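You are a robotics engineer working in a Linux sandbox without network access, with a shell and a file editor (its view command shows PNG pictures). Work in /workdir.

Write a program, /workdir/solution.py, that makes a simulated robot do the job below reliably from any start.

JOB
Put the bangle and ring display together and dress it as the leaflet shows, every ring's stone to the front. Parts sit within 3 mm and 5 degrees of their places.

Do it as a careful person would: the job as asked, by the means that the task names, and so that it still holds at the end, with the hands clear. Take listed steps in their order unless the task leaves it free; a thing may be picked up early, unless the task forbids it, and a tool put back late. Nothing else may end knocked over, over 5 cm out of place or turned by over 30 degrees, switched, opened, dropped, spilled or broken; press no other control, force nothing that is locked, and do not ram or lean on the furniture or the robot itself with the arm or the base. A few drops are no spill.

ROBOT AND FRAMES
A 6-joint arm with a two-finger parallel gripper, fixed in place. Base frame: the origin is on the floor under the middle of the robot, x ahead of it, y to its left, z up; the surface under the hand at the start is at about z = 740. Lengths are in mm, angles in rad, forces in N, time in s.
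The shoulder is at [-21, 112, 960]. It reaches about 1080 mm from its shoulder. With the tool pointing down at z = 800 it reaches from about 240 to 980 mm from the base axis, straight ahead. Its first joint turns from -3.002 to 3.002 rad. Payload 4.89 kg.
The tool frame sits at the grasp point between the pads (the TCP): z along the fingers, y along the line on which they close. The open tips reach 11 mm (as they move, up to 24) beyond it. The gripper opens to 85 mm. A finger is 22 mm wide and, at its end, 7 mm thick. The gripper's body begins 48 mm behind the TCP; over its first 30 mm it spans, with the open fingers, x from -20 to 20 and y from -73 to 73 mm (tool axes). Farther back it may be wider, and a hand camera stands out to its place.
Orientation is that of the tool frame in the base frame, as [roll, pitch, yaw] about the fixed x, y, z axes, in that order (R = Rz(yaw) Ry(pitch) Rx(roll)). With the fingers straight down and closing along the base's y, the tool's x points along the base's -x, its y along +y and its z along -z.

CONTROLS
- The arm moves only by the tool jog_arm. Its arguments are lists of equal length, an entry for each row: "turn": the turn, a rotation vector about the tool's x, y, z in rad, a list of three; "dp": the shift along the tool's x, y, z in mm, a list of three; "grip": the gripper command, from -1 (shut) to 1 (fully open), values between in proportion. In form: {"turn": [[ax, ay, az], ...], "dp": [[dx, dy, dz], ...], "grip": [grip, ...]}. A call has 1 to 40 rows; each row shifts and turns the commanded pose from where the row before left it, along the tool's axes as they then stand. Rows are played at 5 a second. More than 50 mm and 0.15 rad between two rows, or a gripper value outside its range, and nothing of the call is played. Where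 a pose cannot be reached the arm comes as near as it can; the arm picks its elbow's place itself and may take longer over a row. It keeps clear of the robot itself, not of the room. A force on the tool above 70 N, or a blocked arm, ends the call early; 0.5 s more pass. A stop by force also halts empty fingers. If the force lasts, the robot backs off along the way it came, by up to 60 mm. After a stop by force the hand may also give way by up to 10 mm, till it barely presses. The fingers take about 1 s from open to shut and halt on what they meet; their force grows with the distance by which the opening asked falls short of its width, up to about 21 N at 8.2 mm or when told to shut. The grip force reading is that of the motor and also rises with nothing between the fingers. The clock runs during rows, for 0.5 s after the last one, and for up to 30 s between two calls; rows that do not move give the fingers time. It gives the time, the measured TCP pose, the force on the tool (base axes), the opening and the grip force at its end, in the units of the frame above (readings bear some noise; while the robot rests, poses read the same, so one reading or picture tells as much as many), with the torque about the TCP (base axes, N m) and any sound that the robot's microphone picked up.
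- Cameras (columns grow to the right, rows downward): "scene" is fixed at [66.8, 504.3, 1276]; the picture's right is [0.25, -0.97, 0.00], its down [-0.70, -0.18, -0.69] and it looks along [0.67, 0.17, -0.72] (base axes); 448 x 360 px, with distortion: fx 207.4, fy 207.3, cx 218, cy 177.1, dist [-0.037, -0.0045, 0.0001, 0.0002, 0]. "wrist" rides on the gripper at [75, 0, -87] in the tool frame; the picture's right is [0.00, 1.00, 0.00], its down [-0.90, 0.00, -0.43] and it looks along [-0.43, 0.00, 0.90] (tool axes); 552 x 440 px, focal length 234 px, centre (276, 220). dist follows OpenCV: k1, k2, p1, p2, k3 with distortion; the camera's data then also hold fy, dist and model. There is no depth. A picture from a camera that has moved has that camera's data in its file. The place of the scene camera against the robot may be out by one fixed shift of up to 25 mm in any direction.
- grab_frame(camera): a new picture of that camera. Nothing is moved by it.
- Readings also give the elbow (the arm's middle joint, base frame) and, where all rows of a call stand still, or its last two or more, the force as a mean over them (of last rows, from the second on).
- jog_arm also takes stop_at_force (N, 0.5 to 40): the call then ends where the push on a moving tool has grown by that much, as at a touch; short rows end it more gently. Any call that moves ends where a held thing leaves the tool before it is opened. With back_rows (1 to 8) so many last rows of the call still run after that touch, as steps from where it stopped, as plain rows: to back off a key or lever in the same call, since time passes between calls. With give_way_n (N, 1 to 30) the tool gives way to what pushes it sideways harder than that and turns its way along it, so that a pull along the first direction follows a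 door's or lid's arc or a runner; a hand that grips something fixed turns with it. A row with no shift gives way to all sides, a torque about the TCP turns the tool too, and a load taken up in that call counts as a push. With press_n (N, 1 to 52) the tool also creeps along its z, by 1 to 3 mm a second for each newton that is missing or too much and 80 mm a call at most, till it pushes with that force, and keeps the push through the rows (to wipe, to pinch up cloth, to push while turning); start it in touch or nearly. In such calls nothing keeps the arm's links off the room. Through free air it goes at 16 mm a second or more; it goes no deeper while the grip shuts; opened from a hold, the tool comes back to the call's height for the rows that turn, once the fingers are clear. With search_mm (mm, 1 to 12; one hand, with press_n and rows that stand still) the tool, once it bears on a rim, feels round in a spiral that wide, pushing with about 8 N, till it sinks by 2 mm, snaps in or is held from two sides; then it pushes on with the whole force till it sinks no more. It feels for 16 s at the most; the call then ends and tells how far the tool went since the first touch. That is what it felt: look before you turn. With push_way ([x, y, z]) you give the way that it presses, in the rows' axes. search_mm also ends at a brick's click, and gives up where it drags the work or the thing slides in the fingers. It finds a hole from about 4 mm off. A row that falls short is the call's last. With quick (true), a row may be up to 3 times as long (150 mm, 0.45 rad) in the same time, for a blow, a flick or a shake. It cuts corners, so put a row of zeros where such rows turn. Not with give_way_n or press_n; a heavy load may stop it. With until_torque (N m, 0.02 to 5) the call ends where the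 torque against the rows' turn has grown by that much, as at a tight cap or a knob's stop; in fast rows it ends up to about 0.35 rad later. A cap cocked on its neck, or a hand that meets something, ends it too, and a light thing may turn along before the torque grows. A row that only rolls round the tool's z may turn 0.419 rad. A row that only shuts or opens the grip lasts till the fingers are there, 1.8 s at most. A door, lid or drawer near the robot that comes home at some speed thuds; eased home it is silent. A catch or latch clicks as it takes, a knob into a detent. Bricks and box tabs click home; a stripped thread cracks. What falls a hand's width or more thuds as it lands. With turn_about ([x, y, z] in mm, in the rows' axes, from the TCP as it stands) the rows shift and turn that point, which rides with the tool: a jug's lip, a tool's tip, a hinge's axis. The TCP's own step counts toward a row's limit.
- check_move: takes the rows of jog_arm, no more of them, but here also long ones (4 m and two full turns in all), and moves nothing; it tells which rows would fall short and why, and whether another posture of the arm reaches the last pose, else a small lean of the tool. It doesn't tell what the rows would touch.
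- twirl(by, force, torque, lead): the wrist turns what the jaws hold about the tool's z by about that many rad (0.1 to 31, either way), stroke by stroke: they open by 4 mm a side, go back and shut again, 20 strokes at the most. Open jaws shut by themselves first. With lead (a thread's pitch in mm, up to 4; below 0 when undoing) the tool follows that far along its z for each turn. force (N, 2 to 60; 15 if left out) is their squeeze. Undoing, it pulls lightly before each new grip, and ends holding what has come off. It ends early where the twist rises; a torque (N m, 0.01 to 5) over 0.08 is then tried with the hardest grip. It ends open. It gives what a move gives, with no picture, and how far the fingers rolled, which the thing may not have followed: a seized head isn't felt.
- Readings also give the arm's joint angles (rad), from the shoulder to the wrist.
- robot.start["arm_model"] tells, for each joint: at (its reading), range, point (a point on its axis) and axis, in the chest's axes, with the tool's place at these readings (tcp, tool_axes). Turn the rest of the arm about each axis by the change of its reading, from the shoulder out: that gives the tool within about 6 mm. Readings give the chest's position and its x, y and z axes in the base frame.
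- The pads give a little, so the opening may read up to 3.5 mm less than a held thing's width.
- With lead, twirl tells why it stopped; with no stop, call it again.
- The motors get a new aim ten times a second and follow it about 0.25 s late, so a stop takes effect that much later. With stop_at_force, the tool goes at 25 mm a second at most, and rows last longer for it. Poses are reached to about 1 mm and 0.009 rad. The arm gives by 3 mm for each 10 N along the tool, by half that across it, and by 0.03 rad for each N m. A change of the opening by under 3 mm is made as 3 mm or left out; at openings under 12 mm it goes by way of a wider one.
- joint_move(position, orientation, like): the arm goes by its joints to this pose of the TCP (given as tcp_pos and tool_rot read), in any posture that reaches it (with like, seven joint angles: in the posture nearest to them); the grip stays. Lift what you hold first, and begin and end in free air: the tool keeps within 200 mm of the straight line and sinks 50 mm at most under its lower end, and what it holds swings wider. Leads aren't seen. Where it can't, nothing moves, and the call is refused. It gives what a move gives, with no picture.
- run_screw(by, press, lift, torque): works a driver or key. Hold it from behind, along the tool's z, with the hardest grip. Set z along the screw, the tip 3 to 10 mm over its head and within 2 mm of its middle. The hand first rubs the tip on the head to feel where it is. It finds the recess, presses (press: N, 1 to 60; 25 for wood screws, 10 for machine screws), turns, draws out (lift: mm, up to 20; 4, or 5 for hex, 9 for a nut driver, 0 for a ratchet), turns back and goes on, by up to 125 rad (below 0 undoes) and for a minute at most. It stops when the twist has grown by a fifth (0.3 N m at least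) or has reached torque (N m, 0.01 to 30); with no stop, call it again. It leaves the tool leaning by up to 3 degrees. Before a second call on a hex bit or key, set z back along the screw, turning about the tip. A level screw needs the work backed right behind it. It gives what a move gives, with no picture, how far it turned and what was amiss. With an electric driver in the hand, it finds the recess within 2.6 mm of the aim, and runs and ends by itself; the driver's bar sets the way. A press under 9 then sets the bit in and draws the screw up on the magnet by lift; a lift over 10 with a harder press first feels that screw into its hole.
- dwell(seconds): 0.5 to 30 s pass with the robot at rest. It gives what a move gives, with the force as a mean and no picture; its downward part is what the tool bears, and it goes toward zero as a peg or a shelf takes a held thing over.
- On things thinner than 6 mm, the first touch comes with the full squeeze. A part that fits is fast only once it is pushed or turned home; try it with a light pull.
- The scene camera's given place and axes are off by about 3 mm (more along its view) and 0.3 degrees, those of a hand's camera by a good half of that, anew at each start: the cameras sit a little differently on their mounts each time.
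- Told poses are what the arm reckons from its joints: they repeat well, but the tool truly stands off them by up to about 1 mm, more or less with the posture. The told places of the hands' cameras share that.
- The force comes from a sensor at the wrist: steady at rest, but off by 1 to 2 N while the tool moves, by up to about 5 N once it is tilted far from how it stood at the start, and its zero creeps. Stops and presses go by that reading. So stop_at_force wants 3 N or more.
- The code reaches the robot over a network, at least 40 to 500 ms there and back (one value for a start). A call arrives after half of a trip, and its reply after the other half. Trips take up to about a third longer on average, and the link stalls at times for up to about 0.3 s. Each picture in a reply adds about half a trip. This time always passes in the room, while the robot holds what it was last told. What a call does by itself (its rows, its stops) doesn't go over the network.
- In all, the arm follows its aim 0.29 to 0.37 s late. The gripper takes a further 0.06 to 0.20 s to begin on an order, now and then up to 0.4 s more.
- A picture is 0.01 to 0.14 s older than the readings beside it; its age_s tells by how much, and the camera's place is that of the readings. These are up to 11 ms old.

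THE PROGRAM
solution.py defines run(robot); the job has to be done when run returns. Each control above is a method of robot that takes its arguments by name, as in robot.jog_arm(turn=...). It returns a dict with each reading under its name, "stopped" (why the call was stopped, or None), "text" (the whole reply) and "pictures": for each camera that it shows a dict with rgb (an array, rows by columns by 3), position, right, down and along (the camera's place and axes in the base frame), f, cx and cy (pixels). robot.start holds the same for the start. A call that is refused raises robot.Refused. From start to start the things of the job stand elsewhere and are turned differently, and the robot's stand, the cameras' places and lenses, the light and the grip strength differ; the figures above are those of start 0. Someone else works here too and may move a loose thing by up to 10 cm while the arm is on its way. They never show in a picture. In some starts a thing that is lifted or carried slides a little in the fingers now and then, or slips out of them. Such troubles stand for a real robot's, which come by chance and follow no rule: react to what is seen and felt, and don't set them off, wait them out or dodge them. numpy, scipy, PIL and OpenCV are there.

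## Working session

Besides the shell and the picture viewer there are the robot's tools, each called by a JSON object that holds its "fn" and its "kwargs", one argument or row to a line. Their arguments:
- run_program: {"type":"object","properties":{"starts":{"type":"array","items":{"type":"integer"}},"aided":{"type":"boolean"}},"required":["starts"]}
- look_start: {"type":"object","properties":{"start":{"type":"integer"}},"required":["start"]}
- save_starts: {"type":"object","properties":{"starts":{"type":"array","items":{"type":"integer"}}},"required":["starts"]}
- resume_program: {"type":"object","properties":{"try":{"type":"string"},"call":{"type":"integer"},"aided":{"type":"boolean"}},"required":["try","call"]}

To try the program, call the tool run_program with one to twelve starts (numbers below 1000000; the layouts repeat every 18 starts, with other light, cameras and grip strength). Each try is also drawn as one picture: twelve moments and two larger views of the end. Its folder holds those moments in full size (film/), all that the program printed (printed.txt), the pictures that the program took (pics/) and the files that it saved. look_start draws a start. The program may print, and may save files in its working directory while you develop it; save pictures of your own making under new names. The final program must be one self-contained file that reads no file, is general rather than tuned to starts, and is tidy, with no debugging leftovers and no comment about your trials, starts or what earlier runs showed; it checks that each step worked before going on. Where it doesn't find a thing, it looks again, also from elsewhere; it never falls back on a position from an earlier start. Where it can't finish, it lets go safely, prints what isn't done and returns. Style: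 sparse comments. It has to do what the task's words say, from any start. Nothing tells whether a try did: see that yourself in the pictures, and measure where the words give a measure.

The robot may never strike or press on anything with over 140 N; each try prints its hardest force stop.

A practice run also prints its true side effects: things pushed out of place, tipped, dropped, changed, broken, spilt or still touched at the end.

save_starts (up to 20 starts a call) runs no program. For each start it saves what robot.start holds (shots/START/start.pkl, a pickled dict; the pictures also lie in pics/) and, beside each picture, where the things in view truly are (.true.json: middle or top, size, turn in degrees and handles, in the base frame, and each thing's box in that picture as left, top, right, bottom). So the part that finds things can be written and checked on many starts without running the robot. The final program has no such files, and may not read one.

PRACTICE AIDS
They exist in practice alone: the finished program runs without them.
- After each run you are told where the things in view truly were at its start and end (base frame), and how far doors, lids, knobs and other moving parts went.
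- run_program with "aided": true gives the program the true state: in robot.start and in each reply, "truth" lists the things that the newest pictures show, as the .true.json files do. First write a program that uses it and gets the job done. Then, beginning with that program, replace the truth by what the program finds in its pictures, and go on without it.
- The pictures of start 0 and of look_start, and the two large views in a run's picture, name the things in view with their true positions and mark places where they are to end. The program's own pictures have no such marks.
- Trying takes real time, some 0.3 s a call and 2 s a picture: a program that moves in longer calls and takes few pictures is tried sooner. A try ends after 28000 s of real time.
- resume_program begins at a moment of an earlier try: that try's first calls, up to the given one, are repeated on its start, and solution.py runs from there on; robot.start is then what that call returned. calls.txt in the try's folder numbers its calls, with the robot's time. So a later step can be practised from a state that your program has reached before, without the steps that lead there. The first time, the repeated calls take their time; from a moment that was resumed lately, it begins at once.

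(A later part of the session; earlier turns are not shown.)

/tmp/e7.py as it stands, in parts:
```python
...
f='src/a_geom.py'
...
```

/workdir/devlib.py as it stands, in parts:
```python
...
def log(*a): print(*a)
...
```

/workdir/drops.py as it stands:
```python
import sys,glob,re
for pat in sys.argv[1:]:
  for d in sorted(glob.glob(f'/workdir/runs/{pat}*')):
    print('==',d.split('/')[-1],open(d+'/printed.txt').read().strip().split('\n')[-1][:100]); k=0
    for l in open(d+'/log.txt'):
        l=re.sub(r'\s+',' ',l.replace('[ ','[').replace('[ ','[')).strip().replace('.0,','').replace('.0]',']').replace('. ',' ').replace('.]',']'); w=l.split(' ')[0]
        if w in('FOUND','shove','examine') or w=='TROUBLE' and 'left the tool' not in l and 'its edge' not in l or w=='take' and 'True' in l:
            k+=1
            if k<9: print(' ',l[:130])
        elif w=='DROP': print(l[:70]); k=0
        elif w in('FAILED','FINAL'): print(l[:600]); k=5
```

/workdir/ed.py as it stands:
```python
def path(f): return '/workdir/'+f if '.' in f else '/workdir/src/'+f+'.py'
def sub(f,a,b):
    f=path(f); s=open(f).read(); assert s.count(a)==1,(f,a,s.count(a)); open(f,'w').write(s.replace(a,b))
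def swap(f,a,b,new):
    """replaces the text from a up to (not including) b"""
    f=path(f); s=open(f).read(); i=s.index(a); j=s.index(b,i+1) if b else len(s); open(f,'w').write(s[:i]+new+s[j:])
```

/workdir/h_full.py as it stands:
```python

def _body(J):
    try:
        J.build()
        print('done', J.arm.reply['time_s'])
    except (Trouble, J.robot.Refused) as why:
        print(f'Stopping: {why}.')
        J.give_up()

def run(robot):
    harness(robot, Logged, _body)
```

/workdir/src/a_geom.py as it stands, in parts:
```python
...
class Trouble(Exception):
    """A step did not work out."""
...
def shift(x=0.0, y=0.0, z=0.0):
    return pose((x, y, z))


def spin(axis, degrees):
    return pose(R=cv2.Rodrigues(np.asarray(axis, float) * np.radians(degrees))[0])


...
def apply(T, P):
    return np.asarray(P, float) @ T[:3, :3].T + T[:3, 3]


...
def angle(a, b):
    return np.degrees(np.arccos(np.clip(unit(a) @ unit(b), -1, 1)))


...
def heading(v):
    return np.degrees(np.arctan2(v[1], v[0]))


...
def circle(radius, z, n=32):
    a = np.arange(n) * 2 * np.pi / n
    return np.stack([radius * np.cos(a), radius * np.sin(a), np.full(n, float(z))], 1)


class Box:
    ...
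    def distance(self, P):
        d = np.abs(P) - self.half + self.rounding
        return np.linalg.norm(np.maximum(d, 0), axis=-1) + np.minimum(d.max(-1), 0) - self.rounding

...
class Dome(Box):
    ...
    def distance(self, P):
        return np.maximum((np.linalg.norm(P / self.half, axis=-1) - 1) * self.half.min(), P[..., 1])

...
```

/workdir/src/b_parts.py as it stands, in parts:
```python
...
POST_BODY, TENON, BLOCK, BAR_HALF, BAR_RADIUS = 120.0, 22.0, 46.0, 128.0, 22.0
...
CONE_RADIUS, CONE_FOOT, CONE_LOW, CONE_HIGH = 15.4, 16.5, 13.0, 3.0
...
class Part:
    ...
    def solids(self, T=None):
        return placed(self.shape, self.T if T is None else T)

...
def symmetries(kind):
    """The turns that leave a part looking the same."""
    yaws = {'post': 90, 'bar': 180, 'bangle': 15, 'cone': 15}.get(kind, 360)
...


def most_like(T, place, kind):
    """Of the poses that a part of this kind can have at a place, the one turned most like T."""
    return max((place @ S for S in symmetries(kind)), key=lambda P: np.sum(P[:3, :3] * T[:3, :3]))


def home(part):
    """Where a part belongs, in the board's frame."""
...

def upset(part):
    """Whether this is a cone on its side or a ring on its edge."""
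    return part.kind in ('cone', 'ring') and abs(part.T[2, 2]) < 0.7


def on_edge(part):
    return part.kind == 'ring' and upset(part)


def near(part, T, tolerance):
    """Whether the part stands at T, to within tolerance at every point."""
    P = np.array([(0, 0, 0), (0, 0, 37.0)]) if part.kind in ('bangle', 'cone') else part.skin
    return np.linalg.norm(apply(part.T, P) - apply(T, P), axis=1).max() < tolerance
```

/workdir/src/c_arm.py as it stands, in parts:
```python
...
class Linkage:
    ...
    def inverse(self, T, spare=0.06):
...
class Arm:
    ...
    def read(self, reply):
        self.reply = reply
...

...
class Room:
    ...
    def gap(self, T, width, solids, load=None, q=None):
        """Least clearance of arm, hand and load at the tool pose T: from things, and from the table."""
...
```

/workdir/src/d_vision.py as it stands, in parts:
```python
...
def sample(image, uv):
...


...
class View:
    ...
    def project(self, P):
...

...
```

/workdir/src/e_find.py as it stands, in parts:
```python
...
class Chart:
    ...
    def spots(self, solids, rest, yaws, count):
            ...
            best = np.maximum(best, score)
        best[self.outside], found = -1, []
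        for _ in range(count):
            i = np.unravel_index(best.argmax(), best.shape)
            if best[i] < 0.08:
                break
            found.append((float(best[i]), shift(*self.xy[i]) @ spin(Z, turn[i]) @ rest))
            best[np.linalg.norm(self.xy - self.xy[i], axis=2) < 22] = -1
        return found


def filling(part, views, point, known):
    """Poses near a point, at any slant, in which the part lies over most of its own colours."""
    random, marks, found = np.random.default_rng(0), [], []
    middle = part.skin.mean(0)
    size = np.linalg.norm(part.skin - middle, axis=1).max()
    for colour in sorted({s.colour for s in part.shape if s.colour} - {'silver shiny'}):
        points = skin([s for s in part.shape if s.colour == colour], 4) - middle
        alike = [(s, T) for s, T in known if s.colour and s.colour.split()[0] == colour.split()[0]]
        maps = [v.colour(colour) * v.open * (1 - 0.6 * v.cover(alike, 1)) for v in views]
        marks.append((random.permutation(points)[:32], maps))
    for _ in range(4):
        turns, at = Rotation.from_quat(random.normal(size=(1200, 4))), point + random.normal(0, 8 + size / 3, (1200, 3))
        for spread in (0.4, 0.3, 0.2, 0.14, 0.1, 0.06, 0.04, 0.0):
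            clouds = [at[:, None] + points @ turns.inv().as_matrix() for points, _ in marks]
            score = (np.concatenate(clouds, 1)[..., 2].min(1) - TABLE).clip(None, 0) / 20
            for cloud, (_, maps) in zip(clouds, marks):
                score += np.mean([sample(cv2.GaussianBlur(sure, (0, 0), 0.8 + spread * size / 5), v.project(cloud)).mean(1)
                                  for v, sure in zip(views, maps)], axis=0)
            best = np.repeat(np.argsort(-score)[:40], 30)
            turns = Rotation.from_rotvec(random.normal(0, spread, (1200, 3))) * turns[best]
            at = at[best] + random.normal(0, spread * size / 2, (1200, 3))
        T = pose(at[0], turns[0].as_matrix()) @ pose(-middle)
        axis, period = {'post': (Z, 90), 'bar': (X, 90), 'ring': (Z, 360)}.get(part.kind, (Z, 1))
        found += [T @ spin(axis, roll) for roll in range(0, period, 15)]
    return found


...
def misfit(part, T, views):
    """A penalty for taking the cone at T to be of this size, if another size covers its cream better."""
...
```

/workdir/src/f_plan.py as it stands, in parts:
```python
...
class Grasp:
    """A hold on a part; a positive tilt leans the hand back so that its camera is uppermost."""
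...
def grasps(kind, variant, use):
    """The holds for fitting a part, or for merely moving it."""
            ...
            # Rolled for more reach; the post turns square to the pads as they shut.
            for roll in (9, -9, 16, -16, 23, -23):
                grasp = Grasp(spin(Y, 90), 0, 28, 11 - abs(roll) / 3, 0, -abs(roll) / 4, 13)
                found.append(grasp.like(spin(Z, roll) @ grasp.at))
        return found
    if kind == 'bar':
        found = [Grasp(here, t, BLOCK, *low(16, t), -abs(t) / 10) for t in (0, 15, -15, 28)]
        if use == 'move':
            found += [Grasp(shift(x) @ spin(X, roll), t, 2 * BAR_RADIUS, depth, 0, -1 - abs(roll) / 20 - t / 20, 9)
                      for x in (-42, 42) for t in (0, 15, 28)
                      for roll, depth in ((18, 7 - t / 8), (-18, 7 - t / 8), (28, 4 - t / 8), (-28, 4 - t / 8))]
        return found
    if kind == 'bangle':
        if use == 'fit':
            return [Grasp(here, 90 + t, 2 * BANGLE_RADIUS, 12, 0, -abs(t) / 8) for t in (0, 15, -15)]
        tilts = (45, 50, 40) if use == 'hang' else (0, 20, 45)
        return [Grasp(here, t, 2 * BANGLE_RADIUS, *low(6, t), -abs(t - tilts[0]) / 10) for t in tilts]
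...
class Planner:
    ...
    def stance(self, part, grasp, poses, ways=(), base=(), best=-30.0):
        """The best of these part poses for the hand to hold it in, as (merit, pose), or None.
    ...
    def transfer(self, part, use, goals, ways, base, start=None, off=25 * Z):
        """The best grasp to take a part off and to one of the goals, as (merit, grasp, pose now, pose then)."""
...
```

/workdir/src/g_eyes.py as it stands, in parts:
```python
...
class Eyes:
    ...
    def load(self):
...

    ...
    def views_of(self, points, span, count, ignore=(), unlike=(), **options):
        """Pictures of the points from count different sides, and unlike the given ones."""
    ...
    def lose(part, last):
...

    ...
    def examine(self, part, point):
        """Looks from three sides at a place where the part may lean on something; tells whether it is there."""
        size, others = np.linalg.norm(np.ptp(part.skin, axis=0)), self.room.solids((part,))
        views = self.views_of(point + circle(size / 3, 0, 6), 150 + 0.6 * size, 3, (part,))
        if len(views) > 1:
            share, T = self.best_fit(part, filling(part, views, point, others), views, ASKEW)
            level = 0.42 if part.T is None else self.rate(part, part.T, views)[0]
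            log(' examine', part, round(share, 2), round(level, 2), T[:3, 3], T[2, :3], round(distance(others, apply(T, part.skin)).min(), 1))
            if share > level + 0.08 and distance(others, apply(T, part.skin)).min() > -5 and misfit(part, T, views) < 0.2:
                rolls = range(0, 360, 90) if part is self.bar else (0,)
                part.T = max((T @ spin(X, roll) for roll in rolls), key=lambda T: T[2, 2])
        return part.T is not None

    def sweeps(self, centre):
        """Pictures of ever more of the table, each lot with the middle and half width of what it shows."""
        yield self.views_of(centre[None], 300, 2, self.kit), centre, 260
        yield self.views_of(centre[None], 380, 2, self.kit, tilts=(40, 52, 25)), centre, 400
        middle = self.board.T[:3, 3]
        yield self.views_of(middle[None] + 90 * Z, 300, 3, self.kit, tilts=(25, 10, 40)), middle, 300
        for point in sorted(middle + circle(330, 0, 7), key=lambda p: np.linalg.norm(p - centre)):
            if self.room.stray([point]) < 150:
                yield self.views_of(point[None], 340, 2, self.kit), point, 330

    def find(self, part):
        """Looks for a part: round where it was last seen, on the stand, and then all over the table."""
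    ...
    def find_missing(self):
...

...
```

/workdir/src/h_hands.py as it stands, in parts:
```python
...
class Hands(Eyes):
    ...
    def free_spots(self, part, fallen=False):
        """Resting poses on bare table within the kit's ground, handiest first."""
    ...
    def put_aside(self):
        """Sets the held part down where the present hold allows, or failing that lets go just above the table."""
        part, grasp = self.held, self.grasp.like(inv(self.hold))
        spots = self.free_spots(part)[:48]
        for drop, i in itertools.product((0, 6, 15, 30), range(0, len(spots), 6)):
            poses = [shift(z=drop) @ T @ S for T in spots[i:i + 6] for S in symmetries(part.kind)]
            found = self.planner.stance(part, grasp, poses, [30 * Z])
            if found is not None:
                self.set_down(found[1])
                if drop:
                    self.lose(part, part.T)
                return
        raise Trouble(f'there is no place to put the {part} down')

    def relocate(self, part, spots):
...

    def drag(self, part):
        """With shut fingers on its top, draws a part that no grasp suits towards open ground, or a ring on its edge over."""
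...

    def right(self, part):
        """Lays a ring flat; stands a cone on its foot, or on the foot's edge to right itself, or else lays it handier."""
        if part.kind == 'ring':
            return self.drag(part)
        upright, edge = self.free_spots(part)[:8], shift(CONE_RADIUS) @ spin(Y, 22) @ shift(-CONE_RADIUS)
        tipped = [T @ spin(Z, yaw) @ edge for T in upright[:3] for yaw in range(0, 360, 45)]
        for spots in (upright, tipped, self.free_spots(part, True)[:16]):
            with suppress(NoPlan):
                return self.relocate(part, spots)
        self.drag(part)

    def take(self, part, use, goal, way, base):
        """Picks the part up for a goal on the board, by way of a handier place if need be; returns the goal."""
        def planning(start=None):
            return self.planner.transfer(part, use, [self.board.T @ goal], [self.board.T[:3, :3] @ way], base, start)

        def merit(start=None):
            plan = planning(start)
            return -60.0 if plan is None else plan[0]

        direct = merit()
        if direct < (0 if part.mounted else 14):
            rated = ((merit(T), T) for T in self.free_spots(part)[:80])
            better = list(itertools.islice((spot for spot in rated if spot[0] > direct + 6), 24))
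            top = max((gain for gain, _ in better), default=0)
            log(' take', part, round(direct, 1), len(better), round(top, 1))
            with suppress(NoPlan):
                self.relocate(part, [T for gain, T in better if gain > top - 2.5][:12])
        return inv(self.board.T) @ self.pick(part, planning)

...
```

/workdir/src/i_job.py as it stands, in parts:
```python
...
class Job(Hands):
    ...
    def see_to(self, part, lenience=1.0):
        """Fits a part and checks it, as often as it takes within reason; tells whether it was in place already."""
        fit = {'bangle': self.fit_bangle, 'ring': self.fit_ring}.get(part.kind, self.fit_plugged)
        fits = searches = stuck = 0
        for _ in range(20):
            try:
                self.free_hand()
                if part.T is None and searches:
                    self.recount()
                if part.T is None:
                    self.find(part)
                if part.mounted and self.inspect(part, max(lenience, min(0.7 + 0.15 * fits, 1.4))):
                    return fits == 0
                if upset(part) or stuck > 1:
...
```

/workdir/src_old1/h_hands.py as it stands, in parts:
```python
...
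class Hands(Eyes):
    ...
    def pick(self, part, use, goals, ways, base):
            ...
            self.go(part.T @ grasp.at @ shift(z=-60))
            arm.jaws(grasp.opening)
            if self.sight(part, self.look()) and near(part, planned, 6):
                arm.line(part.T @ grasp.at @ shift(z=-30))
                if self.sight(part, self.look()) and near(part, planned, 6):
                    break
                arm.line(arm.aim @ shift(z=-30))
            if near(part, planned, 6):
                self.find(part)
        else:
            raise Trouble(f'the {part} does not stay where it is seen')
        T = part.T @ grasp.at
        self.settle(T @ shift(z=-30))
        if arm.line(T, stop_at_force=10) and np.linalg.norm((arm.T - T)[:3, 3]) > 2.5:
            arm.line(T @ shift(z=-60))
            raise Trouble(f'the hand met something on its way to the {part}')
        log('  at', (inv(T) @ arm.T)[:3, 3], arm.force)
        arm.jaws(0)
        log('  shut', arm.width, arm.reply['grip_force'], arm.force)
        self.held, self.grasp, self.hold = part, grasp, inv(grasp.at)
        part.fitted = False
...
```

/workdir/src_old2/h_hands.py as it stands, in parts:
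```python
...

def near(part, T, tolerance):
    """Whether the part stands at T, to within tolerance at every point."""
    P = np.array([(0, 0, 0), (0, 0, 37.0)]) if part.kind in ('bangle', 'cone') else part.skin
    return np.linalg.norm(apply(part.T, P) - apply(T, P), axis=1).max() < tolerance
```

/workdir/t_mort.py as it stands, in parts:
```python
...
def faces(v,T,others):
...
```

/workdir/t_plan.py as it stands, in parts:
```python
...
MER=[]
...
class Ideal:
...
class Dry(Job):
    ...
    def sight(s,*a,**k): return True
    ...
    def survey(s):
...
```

View /workdir/v/m.png

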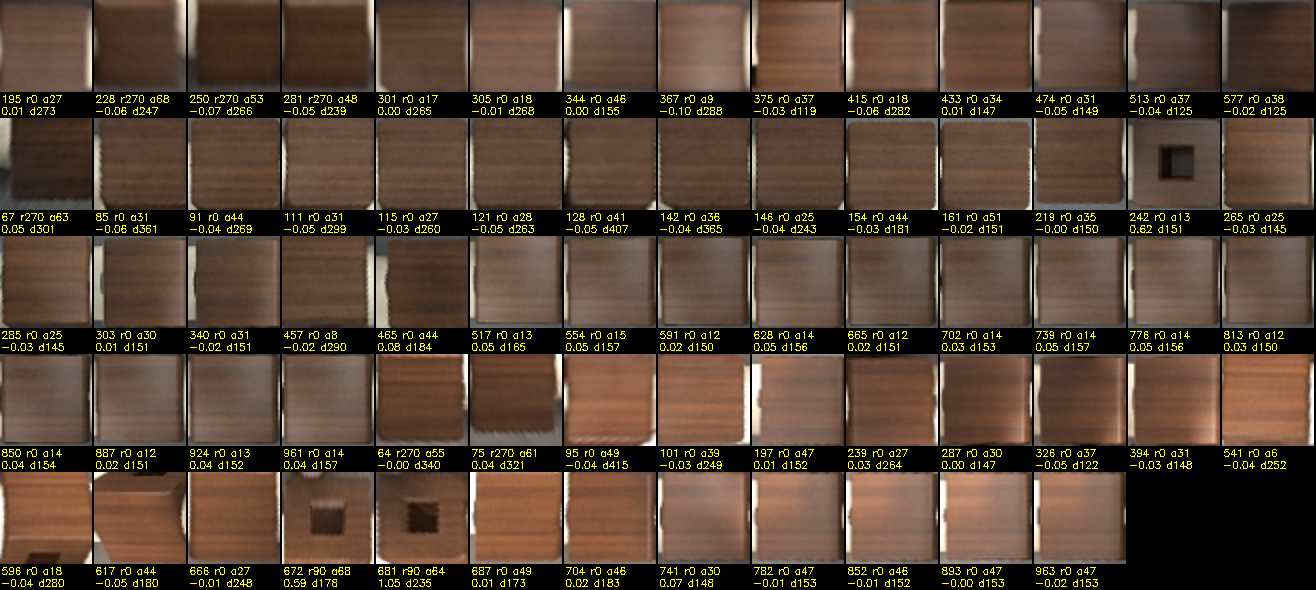

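```bash
cd /workdir && cp -r src src_old7 && PYTHONPATH=. python - <<'E'
from ed import *
sub('b_parts',"""def most_like(T, place, kind):""",'''def lookalikes(kind):
    """The turns that leave a part's outline the same, wherever the bar's mortise then faces."""
    return [S @ spin(X, roll) for S in symmetries(kind) for roll in range(0, 360, 90 if kind == 'bar' else 360)]


def most_like(T, place, kind):''')
swap('b_parts',"def upset(part):","def near(part",'''def on_edge(part):
    return part.kind == 'ring' and abs(part.T[2, 2]) < 0.7


def upset(part):
    """Whether this is a cone on its side, a ring on its edge or the bar with its mortise not down."""
    return on_edge(part) or part.kind in ('cone', 'bar') and part.T[2, 2] < 0.7


''')
swap('f_plan',"            found += [Grasp(shift(x) @ spin(X, roll)","        return found\n    if kind == 'bangle'","""            found += [Grasp(shift(x) @ spin(X, face + roll), t, 2 * BAR_RADIUS, depth, 0, -1 - abs(roll) / 20 - t / 20, 9)
                      for x in (-42, 42) for t in (0, 15, 28) for face in range(0, 360, 90)
                      for roll, depth in ((18, 7 - t / 8), (-18, 7 - t / 8), (28, 4 - t / 8), (-28, 4 - t / 8))]
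""")
swap('g_eyes',"            log(' examine'","    def sweeps",'''            crossed = [p for p in self.room.parts if p is not part and p.T is not None
                       and distance(p.solids(), apply(T, part.skin)).min() < -5]
            knocked = [p for p in crossed if share > 0.7 and p in self.kit and not p.mounted and p.kind != part.kind]
            log(' examine', part, round(share, 2), round(level, 2), T[:3, 3], T[2, :3], [str(p) for p in crossed])
            if share > level + 0.08 and crossed == knocked and misfit(part, T, views) < 0.2:
                part.T = max((T @ S for S in lookalikes('bar')), key=lambda T: T[2, 2]) if part is self.bar else T
                for other in knocked:
                    self.lose(other, other.T)
        return part.T is not None

    def find_mortise(self):
        """Looks at the loose bar from both sides, and rolls its model if the mortise shows as a dark square."""
        bar, views = self.bar, []
        bar.T = max((bar.T @ S for S in lookalikes('bar')), key=lambda T: T[2, 2])
        for side in (bar.T[:3, 1], -bar.T[:3, 1]):
            yaws = heading(side) + np.array([0, 20, -20, 40, -40])
            views += self.views_of(bar.T[None, :3, 3] + side * BLOCK / 2, 190, 1, (bar,), yaws=yaws, tilts=(-12, -22, -2, 8))
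        if views and not self.sight(bar, views):
            self.lose(bar, bar.T)
            raise Trouble('the bar is not where it was')
        darks = [(0.3, bar.T)]
        for view, T in itertools.product(views, [bar.T @ spin(X, roll) for roll in (90, 180, 270)]):
            hole, face = (view.project(apply(T, circle(radius, -BLOCK / 2))) for radius in (4, 16))
            if angle(view.camera[:3, 3] - apply(T, -BLOCK / 2 * Z), -T[:3, 2]) < 72 and sample(view.open, hole).min() > 0.9:
                darks.append((np.median(sample(view.light, face)) - np.median(sample(view.light, hole)), T))
        log(' mortise', [(round(float(dark), 2), round(T[2, 2])) for dark, T in darks[1:]])
        bar.T = max(darks, key=lambda found: found[0])[1]

''')
sub('h_hands',"for T in spots[i:i + 6] for S in symmetries(part.kind)]","for T in spots[i:i + 6] for S in lookalikes(part.kind)]")
swap('h_hands',"    def right(self, part):","    def take(",'''    def right(self, part):
        """Lays a ring flat, or sets a cone or the bar down upright or on an edge from which it tips the right way."""
        if part.kind == 'ring':
            return self.drag(part)
        upright = self.free_spots(part)[:12]
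        if part.kind == 'bar':
            roll = 25 if part.T[2, 2] > -0.7 else 115
            choices = [[T @ shift(z=6.7) @ spin(X, roll) @ S for T in upright for S in symmetries('bar')]]
        else:
            edge = shift(CONE_RADIUS) @ spin(Y, 22) @ shift(-CONE_RADIUS)
            tipped = [T @ spin(Z, yaw) @ edge for T in upright[:3] for yaw in range(0, 360, 45)]
            choices = [upright, tipped, self.free_spots(part, True)[:16]]
        for spots in choices:
            with suppress(NoPlan):
                return self.relocate(part, spots)
        self.drag(part)

''')
sub('h_hands',"[[T @ shift(z=6.7) @ spin(X, roll) @ S for T in upright for S in symmetries('bar')]]","[[T @ shift(z=6.7) @ spin(X, way) for T in upright for way in (roll, -roll)],\n                       [T @ spin(X, 90 * round(angle(part.T[:3, 2], Z) / 90)) for T in upright]]")
sub('i_job',"        for _ in range(20):\n            try:","        for attempt in range(20):\n            try:")
sub('i_job',"""                    self.find(part)
                if part.mounted and""","""                    self.find(part)
                    self.find_missing()
                if part is self.bar and attempt and not part.mounted:
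                    self.find_mortise()
                if part.mounted and""")
E
grep -n "def set_down" -A 12 src/h_hands.py; cat t_plan.py | head -60
```

```text
164:    def set_down(self, goal):
165-        part, arm = self.held, self.arm
166-        self.feel_hold(self.look(shift(z=30) @ goal @ inv(self.hold)))
167-        T = goal @ inv(self.hold)
168-        if not self.fits(T):
169-            raise Trouble(f'the {part} has slid in the fingers')
170-        arm.line(shift(z=6) @ T, step=5, stop_at_force=8)
171-        arm.line(shift(z=-3) @ T, step=3, stop_at_force=4)
172-        self.release(False)
173-        part.T = pose((part.T - goal)[:3, 3] * (1, 1, 0)) @ goal
174-
175-    def put_aside(self):
176-        """Sets the held part down where the present hold allows, or failing that lets go just above the table."""
"""Dry run of the planning on true layouts with an ideal robot."""
from devlib import *
import sys,devlib
np.set_printoptions(suppress=True,linewidth=200,precision=1)
VERB='-v' in sys.argv
MER=[]
def _log(*a):
    if a[0]=='pick': MER.append('%s:%d'%(a[1].kind[:2],a[2]))
    if a[0] in('TROUBLE',) and len(MER)<30 or VERB and a[0]=='pick': print(*a)
devlib.log=_log
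class Ideal:
    Refused=ValueError
    def __init__(s,n):
        s.start=start(n); s.L=Linkage(s.start); s.T=pose(s.start['tcp_pos'],Rotation.from_euler('xyz',s.start['tool_rot']).as_matrix()); s.t=0; s.w=85.; s.job=None
    def jog_arm(s,turn,dp,grip,**o):
        for a,d in zip(turn,dp):
            assert np.linalg.norm(a)<=0.15 and np.linalg.norm(d)<=50,(a,d)
            s.T=s.T@pose(d,Rotation.from_rotvec(a).as_matrix()); s.t+=max(.2,np.linalg.norm(d)/25 if 'stop_at_force' in o else 0)
            if s.L.inverse(s.T,-0.01) is None: print('UNREACHABLE',s.T[:3,3])
        s.t+=.9
        if 'stop_at_force' in o and s.job.held is not None and o['stop_at_force'] in(6,15,25) and sys._getframe(3).f_code.co_name=='push':
            s.T=shift(z=sys._getframe(3).f_locals['T'][2,3]-s.T[2,3])@s.T
        q=np.zeros(7); q[s.L.joints]=s.L.inverse(s.T,-1)
        w=(grip[-1]+1)*42.5
        if w<1: w=sys._getframe(3).f_locals.get('grasp',s.job.grasp).span if sys._getframe(3).f_code.co_name=='pick' else s.job.grasp.span
        return {'tcp_pos':s.T[:3,3],'tool_rot':Rotation.from_matrix(s.T[:3,:3]).as_euler('xyz'),'joint angles':q,'width':w,'force':[0,0,0],'stopped':None,'text':''}
    def check_move(s,**k): s.job.notes.append('chk'); return {'text':''}
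class Blind:
    def __init__(s,T): s.tool=T
    def masking(s,x): return s
_det=Route.detour
def _d(s):
    t=time.time(); p=_det(s); MER.append('[det %s %.1fs]'%(p and len(p),time.time()-t)); return p
Route.detour=_d
class Dry(Job):
    def look(s,T=None):
        if T is not None: s.go(T)
        s.robot.t+=.4; return Blind(s.arm.T)
    def feel_hold(s,v,fresh=0): pass
    def rate(s,p,T,*a): return 0,T
    def sight(s,*a,**k): return True
    def align(s,*a,**k): return np.eye(4)
    def miss(s,part,views,needed):
        if not views: print('NO VIEW',part); return None
        ray=unit(part.T[:3,3]-apply(views[0].tool,s.arm.mount[:3,3])); r=s.board.T[:3,:3].T@ray
        s.notes.append('%d/%d'%(angle(ray,-Z),(heading(r)+90)%360-180)); return np.array([apart(part.T,s.board.T@home(part))*(part.kind=='bangle'),0])
    def set_down(s,g): s.notes.append('RELOC '+str(s.held)); Job.set_down(s,g)
    def survey(s):
        ps=true_parts(s.n); s.board.T=ps[0].T if ps[0].kind=='board' else None
        for q in s.kit:
            c=[p for p in ps if (p.kind,p.variant)==(q.kind,q.variant)]
            if c: q.T=c[0].T; ps.remove(c[0])
        s.leaflet.T=LEAF.get(s.n); s.room.walls=WALLS.get(s.n,[])
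        s.room.mark_ground()
        miss=[q for q in s.kit if q.T is None]
        class C:
            xy=np.stack(np.meshgrid(s.board.T[0,3]+np.arange(-620,621,5),s.board.T[1,3]+np.arange(-620,621,5)),-1)
            def cells(c,P): return (P[:,:2]-c.xy[0,0])/5
        s.chart=C(); s.bare=np.full(C.xy.shape[:2],99,np.float32)
        for q in miss:
```

```bash
cd /workdir && sed -n 60,100p t_plan.py; cat > t_roll.py <<'E'
exec(open('t_plan.py').read().split('\nLEAF')[0].split('\nimport pickle')[0])
LEAF=pickle.load(open('leaf.pkl','rb')); WALLS=pickle.load(open('walls.pkl','rb'))
for n in map(int,sys.argv[1:]):
    out=[]
    for roll in (90,180,270):
        r=Ideal(n); J=r.job=Dry(r); J.n=n; J.notes=[]; J.survey(); J.post.T=J.board.T@home(J.post); J.post.mounted=True
        J.bar.T=J.bar.T@spin(X,roll); t=time.time(); MER.clear()
        try: J.right(J.bar); out.append('%d->%d %s %.0fs'%(roll,angle(J.bar.T[:3,2],Z),MER,time.time()-t))
        except Trouble as e: out.append(f'{roll} {e}')
    print(n,*out,sep=' | ')
E
python t_roll.py 0 1 4 8 12 13
```

```text
        for q in miss:
            q.T=None; sp=s.free_spots(q); q.T=sp[len(sp)//2]
LEAF=pickle.load(open('leaf.pkl','rb')); WALLS=pickle.load(open('walls.pkl','rb'))
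if __name__=='__main__':
    for n in [int(a) for a in sys.argv[1:] if a!='-v']:
        t0=time.time(); R=Ideal(n); J=R.job=Dry(R); J.n=n; J.notes=[]
        try: J.build(); res='ok'
        except Trouble as e: res='FAIL '+str(e)
        print(n,res,'robot %.0f cpu %.0f'%(R.t,time.time()-t0),[x for x in J.notes if 'RELOC' in x],J.notes.count('chk'),' '.join(m for m in MER if '[' in m or int(m[3:])<11),flush=True); MER.clear()
0 | 90->25 ['ba:21'] 2s | 180->115 ['ba:21'] 2s | 270->90 ['ba:21'] 2s
1 | 90->90 ['ba:21'] 2s | 180->115 ['ba:20'] 2s | 270->25 ['ba:20'] 2s
4 | 90->90 ['ba:21'] 2s | 180->115 ['ba:21'] 2s | 270->25 ['ba:21'] 2s
8 | 90->25 ['ba:18'] 2s | 180->115 ['ba:18'] 2s | 270->90 ['ba:19'] 2s
12 | 90->25 ['ba:17'] 2s | 180->115 ['ba:17'] 2s | 270->90 ['ba:4'] 2s
13 | 90->25 ['ba:19'] 2s | 180->115 ['ba:19'] 2s | 270->90 ['ba:19'] 2s
```

```bash
cd /workdir && python - <<'E'
s=open('t_roll.py').read()
s=s.replace("try: J.right(J.bar); out","try:\n            for _ in range(4):\n                J.right(J.bar); a=angle(J.bar.T[:3,2],Z)\n                if a<40: break\n                if a>100: R=min((rr for rr in (25,-25)),key=lambda rr:abs((J.bar.T@spin(X,rr))[2,2])); J.bar.T=shift(z=-6.7)@J.bar.T@spin(X,R)\n            J.bar.T0=J.bar.T; vs=[]; J.views_of=(lambda f:lambda *a,**k:[vs.append(v) or v for v in f(*a,**k)] and [])(J.views_of); J.bar.T=J.free_spots(J.bar)[0]; J.find_mortise(); J.notes=[round(angle(apply(v.tool,J.arm.mount[:3,3])-J.bar.T[:3,3],J.bar.T[:3,1])) for v in vs]; J.bar.T=J.bar.T0; MER.append(J.notes)\n            out")
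open('t_roll.py','w').write(s)
E
python t_roll.py 0 4 12 17
```

```text
0 | 90->25 ['ba:21', [62, 118]] 3s | 180->90 ['ba:21', 'ba:22', 'ba:22', 'ba:22', [62, 118]] 8s | 270->90 ['ba:21', 'ba:22', 'ba:22', 'ba:22', [62, 118]] 10s
4 | 90->25 ['ba:21', 'ba:20', [62, 118]] 6s | 180->25 ['ba:21', 'ba:22', [62, 118]] 5s | 270->25 ['ba:21', [62, 118]] 3s
12 | 90->25 ['ba:17', [77, 118]] 4s | 180->25 ['ba:17', 'ba:13', 'ba:18', [77, 118]] 8s | 270->25 ['ba:4', 'ba:18', [77, 118]] 6s
17 | 90->25 ['ba:17', [55, 106]] 4s | 180->90 ['ba:19', 'ba:22', 'ba:22', 'ba:22', [62, 106]] 9s | 270->25 ['ba:19', [62, 106]] 4s
```

```bash
cd /workdir && cat > t_tmp.py <<'E'
exec(open('t_plan.py').read().split('\nLEAF')[0].split('\nimport pickle')[0])
LEAF=pickle.load(open('leaf.pkl','rb')); WALLS=pickle.load(open('walls.pkl','rb'))
n=0
r=Ideal(n); J=r.job=Dry(r); J.n=n; J.notes=[]; J.survey(); J.post.T=J.board.T@home(J.post); J.post.mounted=True
J.bar.T=J.bar.T@spin(X,270); J.right(J.bar); p=J.bar; print(p.T.round(2))
up=J.free_spots(p)[:12]; goals=[T @ shift(z=6.7) @ spin(X, way) for T in up for way in (25,-25)]
for g in grasps('bar',None,'move'):
    now=[p.T@S for S in symmetries('bar')]
    a=min(angle((P@g.at)[:3,2],-Z) for P in now); b=angle(g.at[:3,2],-Z)
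    if a<45 and b<80:
        pk=J.planner.stance(p,g,now,[25*Z]); pl=J.planner.stance(p,g,[G@S for G in goals for S in symmetries('bar')],[30*Z])
        print(round(a),round(b),g.at[:3,3].round(),pk and round(pk[0]),pl and round(pl[0]),[(J.arm.links.inverse(P@g.at) is not None,np.round(J.room.gap(P@g.at,g.opening,J.room.solids((p,))),1)) for P in now if angle((P@g.at)[:3,2],-Z)<45])
E
python t_tmp.py
```

```text
[[ -0.7  -0.    0.7 430. ]
 [  0.7  -0.    0.7 736. ]
 [  0.    1.    0.  763. ]
 [  0.    0.    0.    1. ]]
18 72 [-42. -14.   5.] None 11 [(True, array([49.6,  7.5]))]
28 62 [-42. -16.   8.] None 11 [(False, array([-99., -99.]))]
18 72 [-42.  14.   5.] 3 None [(True, array([4. , 7.5]))]
28 62 [-42.  16.   8.] None 12 [(False, array([-99., -99.]))]
23 73 [-46. -15.   5.] None 11 [(False, array([-99., -99.]))]
31 63 [-47. -17.   9.] None 11 [(False, array([-99., -99.]))]
23 73 [-46.  15.   5.] 9 None [(True, array([7.3, 6.7]))]
31 63 [-47.  17.   9.] None None [(False, array([-99., -99.]))]
33 74 [-51. -15.   5.] None None [(False, array([-99., -99.]))]
39 66 [-52. -17.   9.] None 11 [(False, array([-99., -99.]))]
33 74 [-51.  15.   5.] 12 None [(True, array([15.6,  6.2]))]
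39 66 [-52.  17.   9.] None None [(True, array([10.8,  3.6]))]
18 72 [ 42. -14.   5.] 2 None [(True, array([4. , 7.5]))]
28 62 [ 42. -16.   8.] None 11 [(False, array([-99., -99.]))]
18 72 [42. 14.  5.] None 12 [(True, array([51.8,  7.5]))]
28 62 [42. 16.  8.] None 12 [(False, array([-99., -99.]))]
23 73 [ 38. -15.   5.] None 11 [(True, array([3.7, 6.7]))]
31 63 [ 37. -17.   9.] None 11 [(False, array([-99., -99.]))]
23 73 [38. 15.  5.] 9 None [(True, array([39.8,  6.7]))]
31 63 [37. 17.  9.] None 12 [(False, array([-99., -99.]))]
33 74 [ 33. -15.   5.] None None [(False, array([-99., -99.]))]
39 66 [ 32. -17.   9.] None 11 [(False, array([-99., -99.]))]
33 74 [33. 15.  5.] 12 None [(True, array([18.8,  6.2]))]
39 66 [32. 17.  9.] None None [(True, array([14.3,  3.6]))]
```

```bash
cd /workdir && PYTHONPATH=. python - <<'E'
from ed import *
swap('h_hands',"    def right(self, part):","    def take(",'''    def right(self, part):
        """Lays a ring flat, or sets a cone or the bar down upright or on an edge from which it tips the right way."""
        if part.kind == 'ring':
            return self.drag(part)
        spots = self.free_spots(part)[:24]
        if part.kind == 'bar':
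            roll = 90 * round(angle(part.T[:3, 2], Z) / 90)
            upright, lying = [], [T @ spin(X, way * roll) for T in spots for way in (1, -1)]
            tipped = [T @ shift(z=6.7) @ spin(X, way * (roll - 65)) for T in spots for way in (1, -1)]
        else:
            upright, lying = spots[:8], self.free_spots(part, True)[:40]
            edge = shift(CONE_RADIUS) @ spin(Y, 22) @ shift(-CONE_RADIUS)
            tipped = [T @ spin(Z, yaw) @ edge for T in spots[:3] for yaw in range(0, 360, 45)]
        handier = (T for T in lying if self.planner.transfer(part, 'move', tipped, [30 * Z], [], T))
        for goals in (upright, tipped, itertools.islice(handier, 8)):
            with suppress(NoPlan):
                return self.relocate(part, list(goals))
        self.drag(part)

''')
E
python t_roll.py 0 4 12 17 8 13
```

```text
0 | 90->25 ['ba:21', [62, 118]] 3s | 180->25 ['ba:21', 'ba:21', [62, 118]] 6s | 270->25 ['ba:18', [57, 118]] 4s
4 | 90->25 ['ba:21', 'ba:22', [62, 118]] 7s | 180->25 ['ba:21', 'ba:22', [62, 118]] 5s | 270->25 ['ba:21', [62, 118]] 3s
12 | 90->25 ['ba:17', [77, 118]] 3s | 180->25 ['ba:17', 'ba:20', 'ba:9', [77, 118]] 11s | 270->25 ['ba:16', 'ba:9', [77, 118]] 9s
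17 | 90->25 ['ba:17', [55, 106]] 4s | 180->25 ['ba:19', 'ba:21', 'ba:16', [62, 106]] 14s | 270->25 ['ba:19', [62, 106]] 3s
8 | 90->25 ['ba:18', [76, 125]] 3s | 180->25 ['ba:18', 'ba:18', [62, 118]] 5s | 270->25 ['ba:14', 'ba:21', '[det 6 1.3s]', [134]] 9s
13 | 90->25 ['ba:19', [62, 118]] 3s | 180->25 ['ba:19', 'ba:21', 'ba:21', [62, 118]] 11s | 270->25 ['ba:17', 'ba:21', [62, 118]] 9s
```

```bash
cd /workdir && PYTHONPATH=. python - <<'E'
from ed import *
sub('g_eyes',"np.array([0, 20, -20, 40, -40])","np.array([0, 15, -15, 30, -30])")
sub('g_eyes',"tilts=(-12, -22, -2, 8))","tilts=(-22, -30, -12, -2))")
sub('drops.py',"('FOUND','shove','examine')","('FOUND','shove','examine','mortise')")
E
(cat src/*.py h_log.py h_full.py h_drop.py; echo "SEED=2; KINDS=('bar',); LATEST=16; TIMES=2; STOP='bangle'") > solution.py && python -c "import ast;ast.parse(open('solution.py').read())" && tail -1 solution.py
```

```text
SEED=2; KINDS=('bar',); LATEST=16; TIMES=2; STOP='bangle'
```

{"fn": "run_program", "kwargs": {
  "starts": [12,13],
  "aided": true
}}

```text
start 12: the program ran to its end; ended at 614 s after 218 calls; force stops 0; side effects: none; picture: runs/028_start12/film.png
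truly, at the start (base frame, mm): display board middle [596.0, 527.0, 761.0], turned 136.0 degrees; square post middle [490.0, 821.0, 754.0], turned 11.0 degrees; bangle bar middle [691.0, 797.0, 763.0], turned -46.0 degrees; jade bangle middle [846.0, 480.0, 747.0], turned -52.0 degrees; gilt bangle middle [843.0, 303.0, 747.0], turned -41.0 degrees; carnelian bangle middle [916.0, 387.0, 747.0], turned -58.0 degrees; lapis bangle middle [765.0, 394.0, 747.0], turned -33.0 degrees; short ring cone middle [319.0, 558.0, 766.0], turned 150.0 degrees; orange enamel ring middle [806.0, 186.0, 744.0], turned -34.0 degrees; medium ring cone middle [268.0, 641.0, 774.0], turned 30.0 degrees; blue enamel ring middle [550.0, 311.0, 744.0], turned -70.0 degrees; tall ring cone middle [661.0, 730.0, 782.0], turned 118.0 degrees; purple enamel ring middle [760.0, 602.0, 744.0], turned 8.0 degrees; medium ring cone middle [421.0, 469.0, 774.0], turned -2.0 degrees; green enamel ring middle [605.0, 274.0, 744.0], turned -55.0 degrees; short ring cone middle [425.0, 700.0, 766.0], turned 11.0 degrees
truly, at the end (base frame, mm): display board middle [593.0, 524.0, 761.0], turned 137.0 degrees; square post middle [559.0, 488.0, 830.0], turned -43.0 degrees; bangle bar middle [559.0, 488.0, 913.0], turned 137.0 degrees; jade bangle middle [846.0, 480.0, 747.0], turned -52.0 degrees; gilt bangle middle [843.0, 303.0, 747.0], turned -41.0 degrees; carnelian bangle middle [916.0, 387.0, 747.0], turned -58.0 degrees; lapis bangle middle [765.0, 394.0, 747.0], turned -33.0 degrees; short ring cone middle [319.0, 558.0, 766.0], turned 150.0 degrees; orange enamel ring middle [806.0, 186.0, 744.0], turned -34.0 degrees; medium ring cone middle [268.0, 641.0, 774.0], turned 30.0 degrees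; blue enamel ring middle [550.0, 311.0, 744.0], turned -70.0 degrees; tall ring cone middle [626.0, 665.0, 750.0], turned 158.0 degrees; purple enamel ring middle [760.0, 602.0, 744.0], turned 8.0 degrees; medium ring cone middle [421.0, 469.0, 774.0], turned -2.0 degrees; green enamel ring middle [605.0, 274.0, 744.0], turned -55.0 degrees; short ring cone middle [425.0, 700.0, 766.0], turned 11.0 degrees
Stopping: enough.

start 13: the program ran to its end; ended at 572 s after 219 calls; force stops 0; side effects: none; picture: runs/028_start13/film.png
truly, at the start (base frame, mm): display board middle [446.0, 470.0, 761.0], turned -133.0 degrees; square post middle [437.0, 849.0, 754.0], turned 64.0 degrees; bangle bar middle [602.0, 892.0, 763.0], turned -78.0 degrees; jade bangle middle [799.0, 492.0, 747.0], turned -38.0 degrees; gilt bangle middle [811.0, 292.0, 747.0], turned -50.0 degrees; carnelian bangle middle [905.0, 358.0, 747.0], turned -54.0 degrees; lapis bangle middle [686.0, 418.0, 747.0], turned -28.0 degrees; short ring cone middle [316.0, 707.0, 766.0], turned 30.0 degrees; orange enamel ring middle [715.0, 171.0, 744.0], turned -24.0 degrees; medium ring cone middle [392.0, 766.0, 774.0], turned 129.0 degrees; blue enamel ring middle [587.0, 361.0, 744.0], turned -50.0 degrees; tall ring cone middle [505.0, 678.0, 782.0], turned -153.0 degrees; purple enamel ring middle [635.0, 613.0, 744.0], turned 46.0 degrees; medium ring cone middle [241.0, 716.0, 774.0], turned 19.0 degrees; green enamel ring middle [636.0, 285.0, 744.0], turned -66.0 degrees; short ring cone middle [278.0, 610.0, 766.0], turned -84.0 degrees
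truly, at the end (base frame, mm): display board middle [446.0, 470.0, 761.0], turned -133.0 degrees; square post middle [483.0, 436.0, 830.0], turned -43.0 degrees; bangle bar middle [483.0, 436.0, 913.0], turned -133.0 degrees; jade bangle middle [799.0, 492.0, 747.0], turned -38.0 degrees; gilt bangle middle [811.0, 292.0, 747.0], turned -50.0 degrees; carnelian bangle middle [905.0, 358.0, 747.0], turned -54.0 degrees; lapis bangle middle [686.0, 418.0, 747.0], turned -28.0 degrees; short ring cone middle [281.0, 677.0, 766.0], turned -30.0 degrees; orange enamel ring middle [715.0, 171.0, 744.0], turned -24.0 degrees; medium ring cone middle [305.0, 657.0, 774.0], turned 117.0 degrees; tall ring cone middle [454.0, 642.0, 782.0], turned -140.0 degrees; purple enamel ring middle [635.0, 613.0, 744.0], turned 46.0 degrees; medium ring cone middle [241.0, 716.0, 774.0], turned 19.0 degrees; green enamel ring middle [636.0, 285.0, 744.0], turned -66.0 degrees; short ring cone middle [278.0, 610.0, 766.0], turned -84.0 degrees; pink enamel ring middle [720.0, 312.0, 744.0], turned 130.0 degrees
Stopping: enough.
```

```bash
cd /workdir && python drops.py 028
```

```text
== 028_start12 Stopping: enough.
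DROP bar 2 18 [649 808 859] call 79
  FOUND bar dt 21 true ([700 811 763], 90) est (([702., 809., 763]), 0, False) call 90
  mortise [(0.8, 0), (-0.01, -1)]
DROP bar 10 58 [680 751 1025] call 105
  examine bar 0.93 0.91 [676.25 757.77 764.63] [0 0.01 1 ] ['tall cone']
  FOUND bar dt 44 true ([675 760 763], 180) est (([676., 757., 763]), 0, False) call 122
  mortise [(0.01, 0), (1.61, -1)]
  FOUND bar dt 25 true ([495 828 763], 90) est (([494., 826., 763]), 0, False) call 148
  mortise [(-0.03, -1), (1.09, 0)]
  FOUND bar dt 22 true ([657 799 763], 0) est (([658., 799., 763]), 0, False) call 175
  mortise [(-0.03, 0), (-0.02, -1)]
FINAL board [-0.3 -2.21] pop(0.3 -0.5 0.0 y0 t0) bab(0.3 -0.5 0.0 y0 t0) gib(-279.6 -58.9 -155.5 y2 t0) reb(-383.7 -170.1 -155.5 y-15 t0) grb(-118.0 -190.4 -155.5 y-9 t0) blb(-311.5 -72.2 -155.5 y10 t0) shc(354.9 33.9 -30.0 t0) mec(144.3 205.5 -30.0 t0) tac(72.0 -77.6 -62.0 t100) mec(261.5 184.1 -30.0 t0) shc(111.6 210.0 -30.0 t0) orr(-274.3 153.8 -60.0 y-171 t0) blr(-57.8 237.0 -66.4 y153 t0) pur(-68.9 -119.0 -72.8 y-129 t0) grr(-235.3 226.6 -66.4 y168 t0)
== 028_start13 Stopping: enough.
  TROUBLE bar the bar is not where it was
  FOUND bar dt 27 true None est (([511., 889., 763]), 0, False) call 98
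  mortise [(0.01, 0), (-0.05, -1)]
DROP bar 3 35 [505 864 916] call 112
  FOUND bar dt 25 true None est (([496., 874., 763]), 0, False) call 123
  mortise [(-0.02, 0), (-0.02, -1)]
DROP bar 11 35 [498 774 1019] call 138
  examine bar 0.78 0.42 [423.46 702.6 762.63] [-0 -1 0.01] ['tall cone']
  FOUND bar dt 31 true None est (([423., 703., 763]), 1, False) call 152
  examine tall cone 0.68 0.69 [452.98 641.48 739.76] [-0.01 0 1 ] []
  FOUND tall cone dt 35 true None est (([454., 642., 782]), 0, False) call 164
  mortise [(1.01, 0), (-0.04, -1), (-0.08, -1), (-0.04, 0)]
  FOUND bar dt 18 true None est (([463., 709., 763]), 0, False) call 192
  mortise [(0.03, 0), (-0.05, -1), (0.02, -1), (-0.03, 0)]
FINAL board [0.14 -0.24] pop(-0.4 0.2 0.0 y0 t180) bab(-0.4 0.2 0.0 y0 t0) gib(-64.7 338.3 -155.5 y-7 t0) reb(-285.1 362.1 -155.5 y-11 t0) grb(-159.8 193.2 -155.5 y5 t0) blb(-222.6 161.0 -155.5 y15 t0) shc(124.2 -170.3 -30.0 t0) mec(15.9 -269.7 -30.0 t0) tac(-131.2 -63.5 -30.0 t0) mec(-96.6 -182.7 -30.0 t0) shc(-150.9 -213.8 -30.0 t0) orr(147.2 452.6 -60.0 y109 t0) blr(39.6 229.4 -66.4 y83 t0) pur(-233.5 92.6 -72.8 y179 t0) grr(-50.3 317.0 -66.4 y67 t0) pir(-183.3 360.0 -60.0 y-97 t0)
```

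```bash
cd /workdir && (cat src/*.py h_log.py h_full.py h_drop.py; echo "SEED=3; KINDS=('cone','ring','bangle'); LATEST=16; TIMES=1; STOP=None") > solution.py && python -c "import ast;ast.parse(open('solution.py').read())" && tail -1 solution.py
```

```text
SEED=3; KINDS=('cone','ring','bangle'); LATEST=16; TIMES=1; STOP=None
```

{"fn": "run_program", "kwargs": {
  "starts": [1,6],
  "aided": true
}}

```text
start 1: the program ran to its end; ended at 3220 s after 1410 calls; force stops 0; side effects: none; picture: runs/029_start1/film.png
truly, at the start (base frame, mm): display board middle [377.0, 512.0, 761.0], turned -45.0 degrees; square post middle [294.0, 810.0, 754.0], turned 29.0 degrees; bangle bar middle [484.0, 788.0, 763.0], turned 136.0 degrees; jade bangle middle [622.0, 489.0, 747.0], turned -50.0 degrees; gilt bangle middle [663.0, 298.0, 747.0], turned -22.0 degrees; carnelian bangle middle [733.0, 408.0, 747.0], turned -48.0 degrees; lapis bangle middle [556.0, 379.0, 747.0], turned -37.0 degrees; short ring cone middle [163.0, 591.0, 766.0], turned -69.0 degrees; orange enamel ring middle [448.0, 172.0, 744.0], turned 128.0 degrees; medium ring cone middle [437.0, 721.0, 774.0], turned 37.0 degrees; blue enamel ring middle [344.0, 288.0, 744.0], turned 36.0 degrees; tall ring cone middle [186.0, 782.0, 782.0], turned -114.0 degrees; purple enamel ring middle [546.0, 611.0, 744.0], turned -78.0 degrees; medium ring cone middle [210.0, 658.0, 774.0], turned -41.0 degrees; green enamel ring middle [512.0, 270.0, 744.0], turned -41.0 degrees; short ring cone middle [235.0, 428.0, 766.0], turned 49.0 degrees
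truly, at the end (base frame, mm): display board middle [382.0, 514.0, 761.0], turned -44.0 degrees; square post middle [417.0, 550.0, 830.0], turned -44.0 degrees; bangle bar middle [417.0, 550.0, 913.0], turned 136.0 degrees; jade bangle middle [349.0, 617.0, 903.0], turned -135.0 degrees; gilt bangle middle [378.0, 588.0, 903.0], turned -134.0 degrees; carnelian bangle middle [456.0, 512.0, 902.0], turned 46.0 degrees; lapis bangle middle [486.0, 482.0, 902.0], turned 46.0 degrees; short ring cone middle [429.0, 401.0, 796.0], turned -84.0 degrees; orange enamel ring middle [266.0, 555.0, 804.0], turned -44.0 degrees; medium ring cone middle [309.0, 519.0, 804.0], turned -122.0 degrees; blue enamel ring middle [306.0, 516.0, 810.0], turned -42.0 degrees; tall ring cone middle [349.0, 480.0, 812.0], turned 23.0 degrees; purple enamel ring middle [347.0, 477.0, 817.0], turned 138.0 degrees; medium ring cone middle [389.0, 441.0, 804.0], turned -116.0 degrees; green enamel ring middle [387.0, 438.0, 810.0], turned -43.0 degrees; short ring cone middle [268.0, 558.0, 796.0], turned -89.0 degrees
done 3219.4

start 6: the program ran to its end; ended at 1245 s after 770 calls; force stops 0; side effects: ring cone is still touched; picture: runs/029_start6/film.png
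truly, at the start (base frame, mm): display board middle [393.0, 534.0, 761.0], turned -44.0 degrees; square post middle [287.0, 827.0, 754.0], turned 51.0 degrees; bangle bar middle [389.0, 911.0, 763.0], turned -53.0 degrees; jade bangle middle [656.0, 455.0, 747.0], turned -42.0 degrees; gilt bangle middle [680.0, 294.0, 747.0], turned -37.0 degrees; carnelian bangle middle [728.0, 392.0, 747.0], turned -45.0 degrees; lapis bangle middle [570.0, 383.0, 747.0], turned -44.0 degrees; short ring cone middle [184.0, 905.0, 766.0], turned 156.0 degrees; orange enamel ring middle [577.0, 197.0, 744.0], turned -28.0 degrees; medium ring cone middle [241.0, 725.0, 774.0], turned -151.0 degrees; tall ring cone middle [241.0, 435.0, 782.0], turned 3.0 degrees; purple enamel ring middle [590.0, 557.0, 744.0], turned 3.0 degrees; medium ring cone middle [147.0, 733.0, 774.0], turned -11.0 degrees; short ring cone middle [181.0, 637.0, 766.0], turned -168.0 degrees
truly, at the end (base frame, mm): display board middle [392.0, 534.0, 761.0], turned -45.0 degrees; square post middle [427.0, 570.0, 830.0], turned 135.0 degrees; bangle bar middle [427.0, 570.0, 913.0], turned 135.0 degrees; jade bangle middle [357.0, 640.0, 903.0], turned 46.0 degrees; gilt bangle middle [388.0, 610.0, 903.0], turned 46.0 degrees; carnelian bangle middle [465.0, 532.0, 902.0], turned -135.0 degrees; lapis bangle middle [496.0, 502.0, 903.0], turned -135.0 degrees; short ring cone middle [184.0, 905.0, 766.0], turned 156.0 degrees; orange enamel ring middle [577.0, 197.0, 744.0], turned -28.0 degrees; medium ring cone middle [166.0, 632.0, 1051.0], turned -88.0 degrees; blue enamel ring middle [444.0, 287.0, 744.0], turned -114.0 degrees; tall ring cone middle [241.0, 435.0, 782.0], turned 3.0 degrees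; purple enamel ring middle [585.0, 565.0, 744.0], turned -1.0 degrees; medium ring cone middle [147.0, 733.0, 774.0], turned -11.0 degrees; green enamel ring middle [345.0, 288.0, 744.0], turned -174.0 degrees; short ring cone middle [279.0, 579.0, 796.0], turned 22.0 degrees
done 1244.8
```

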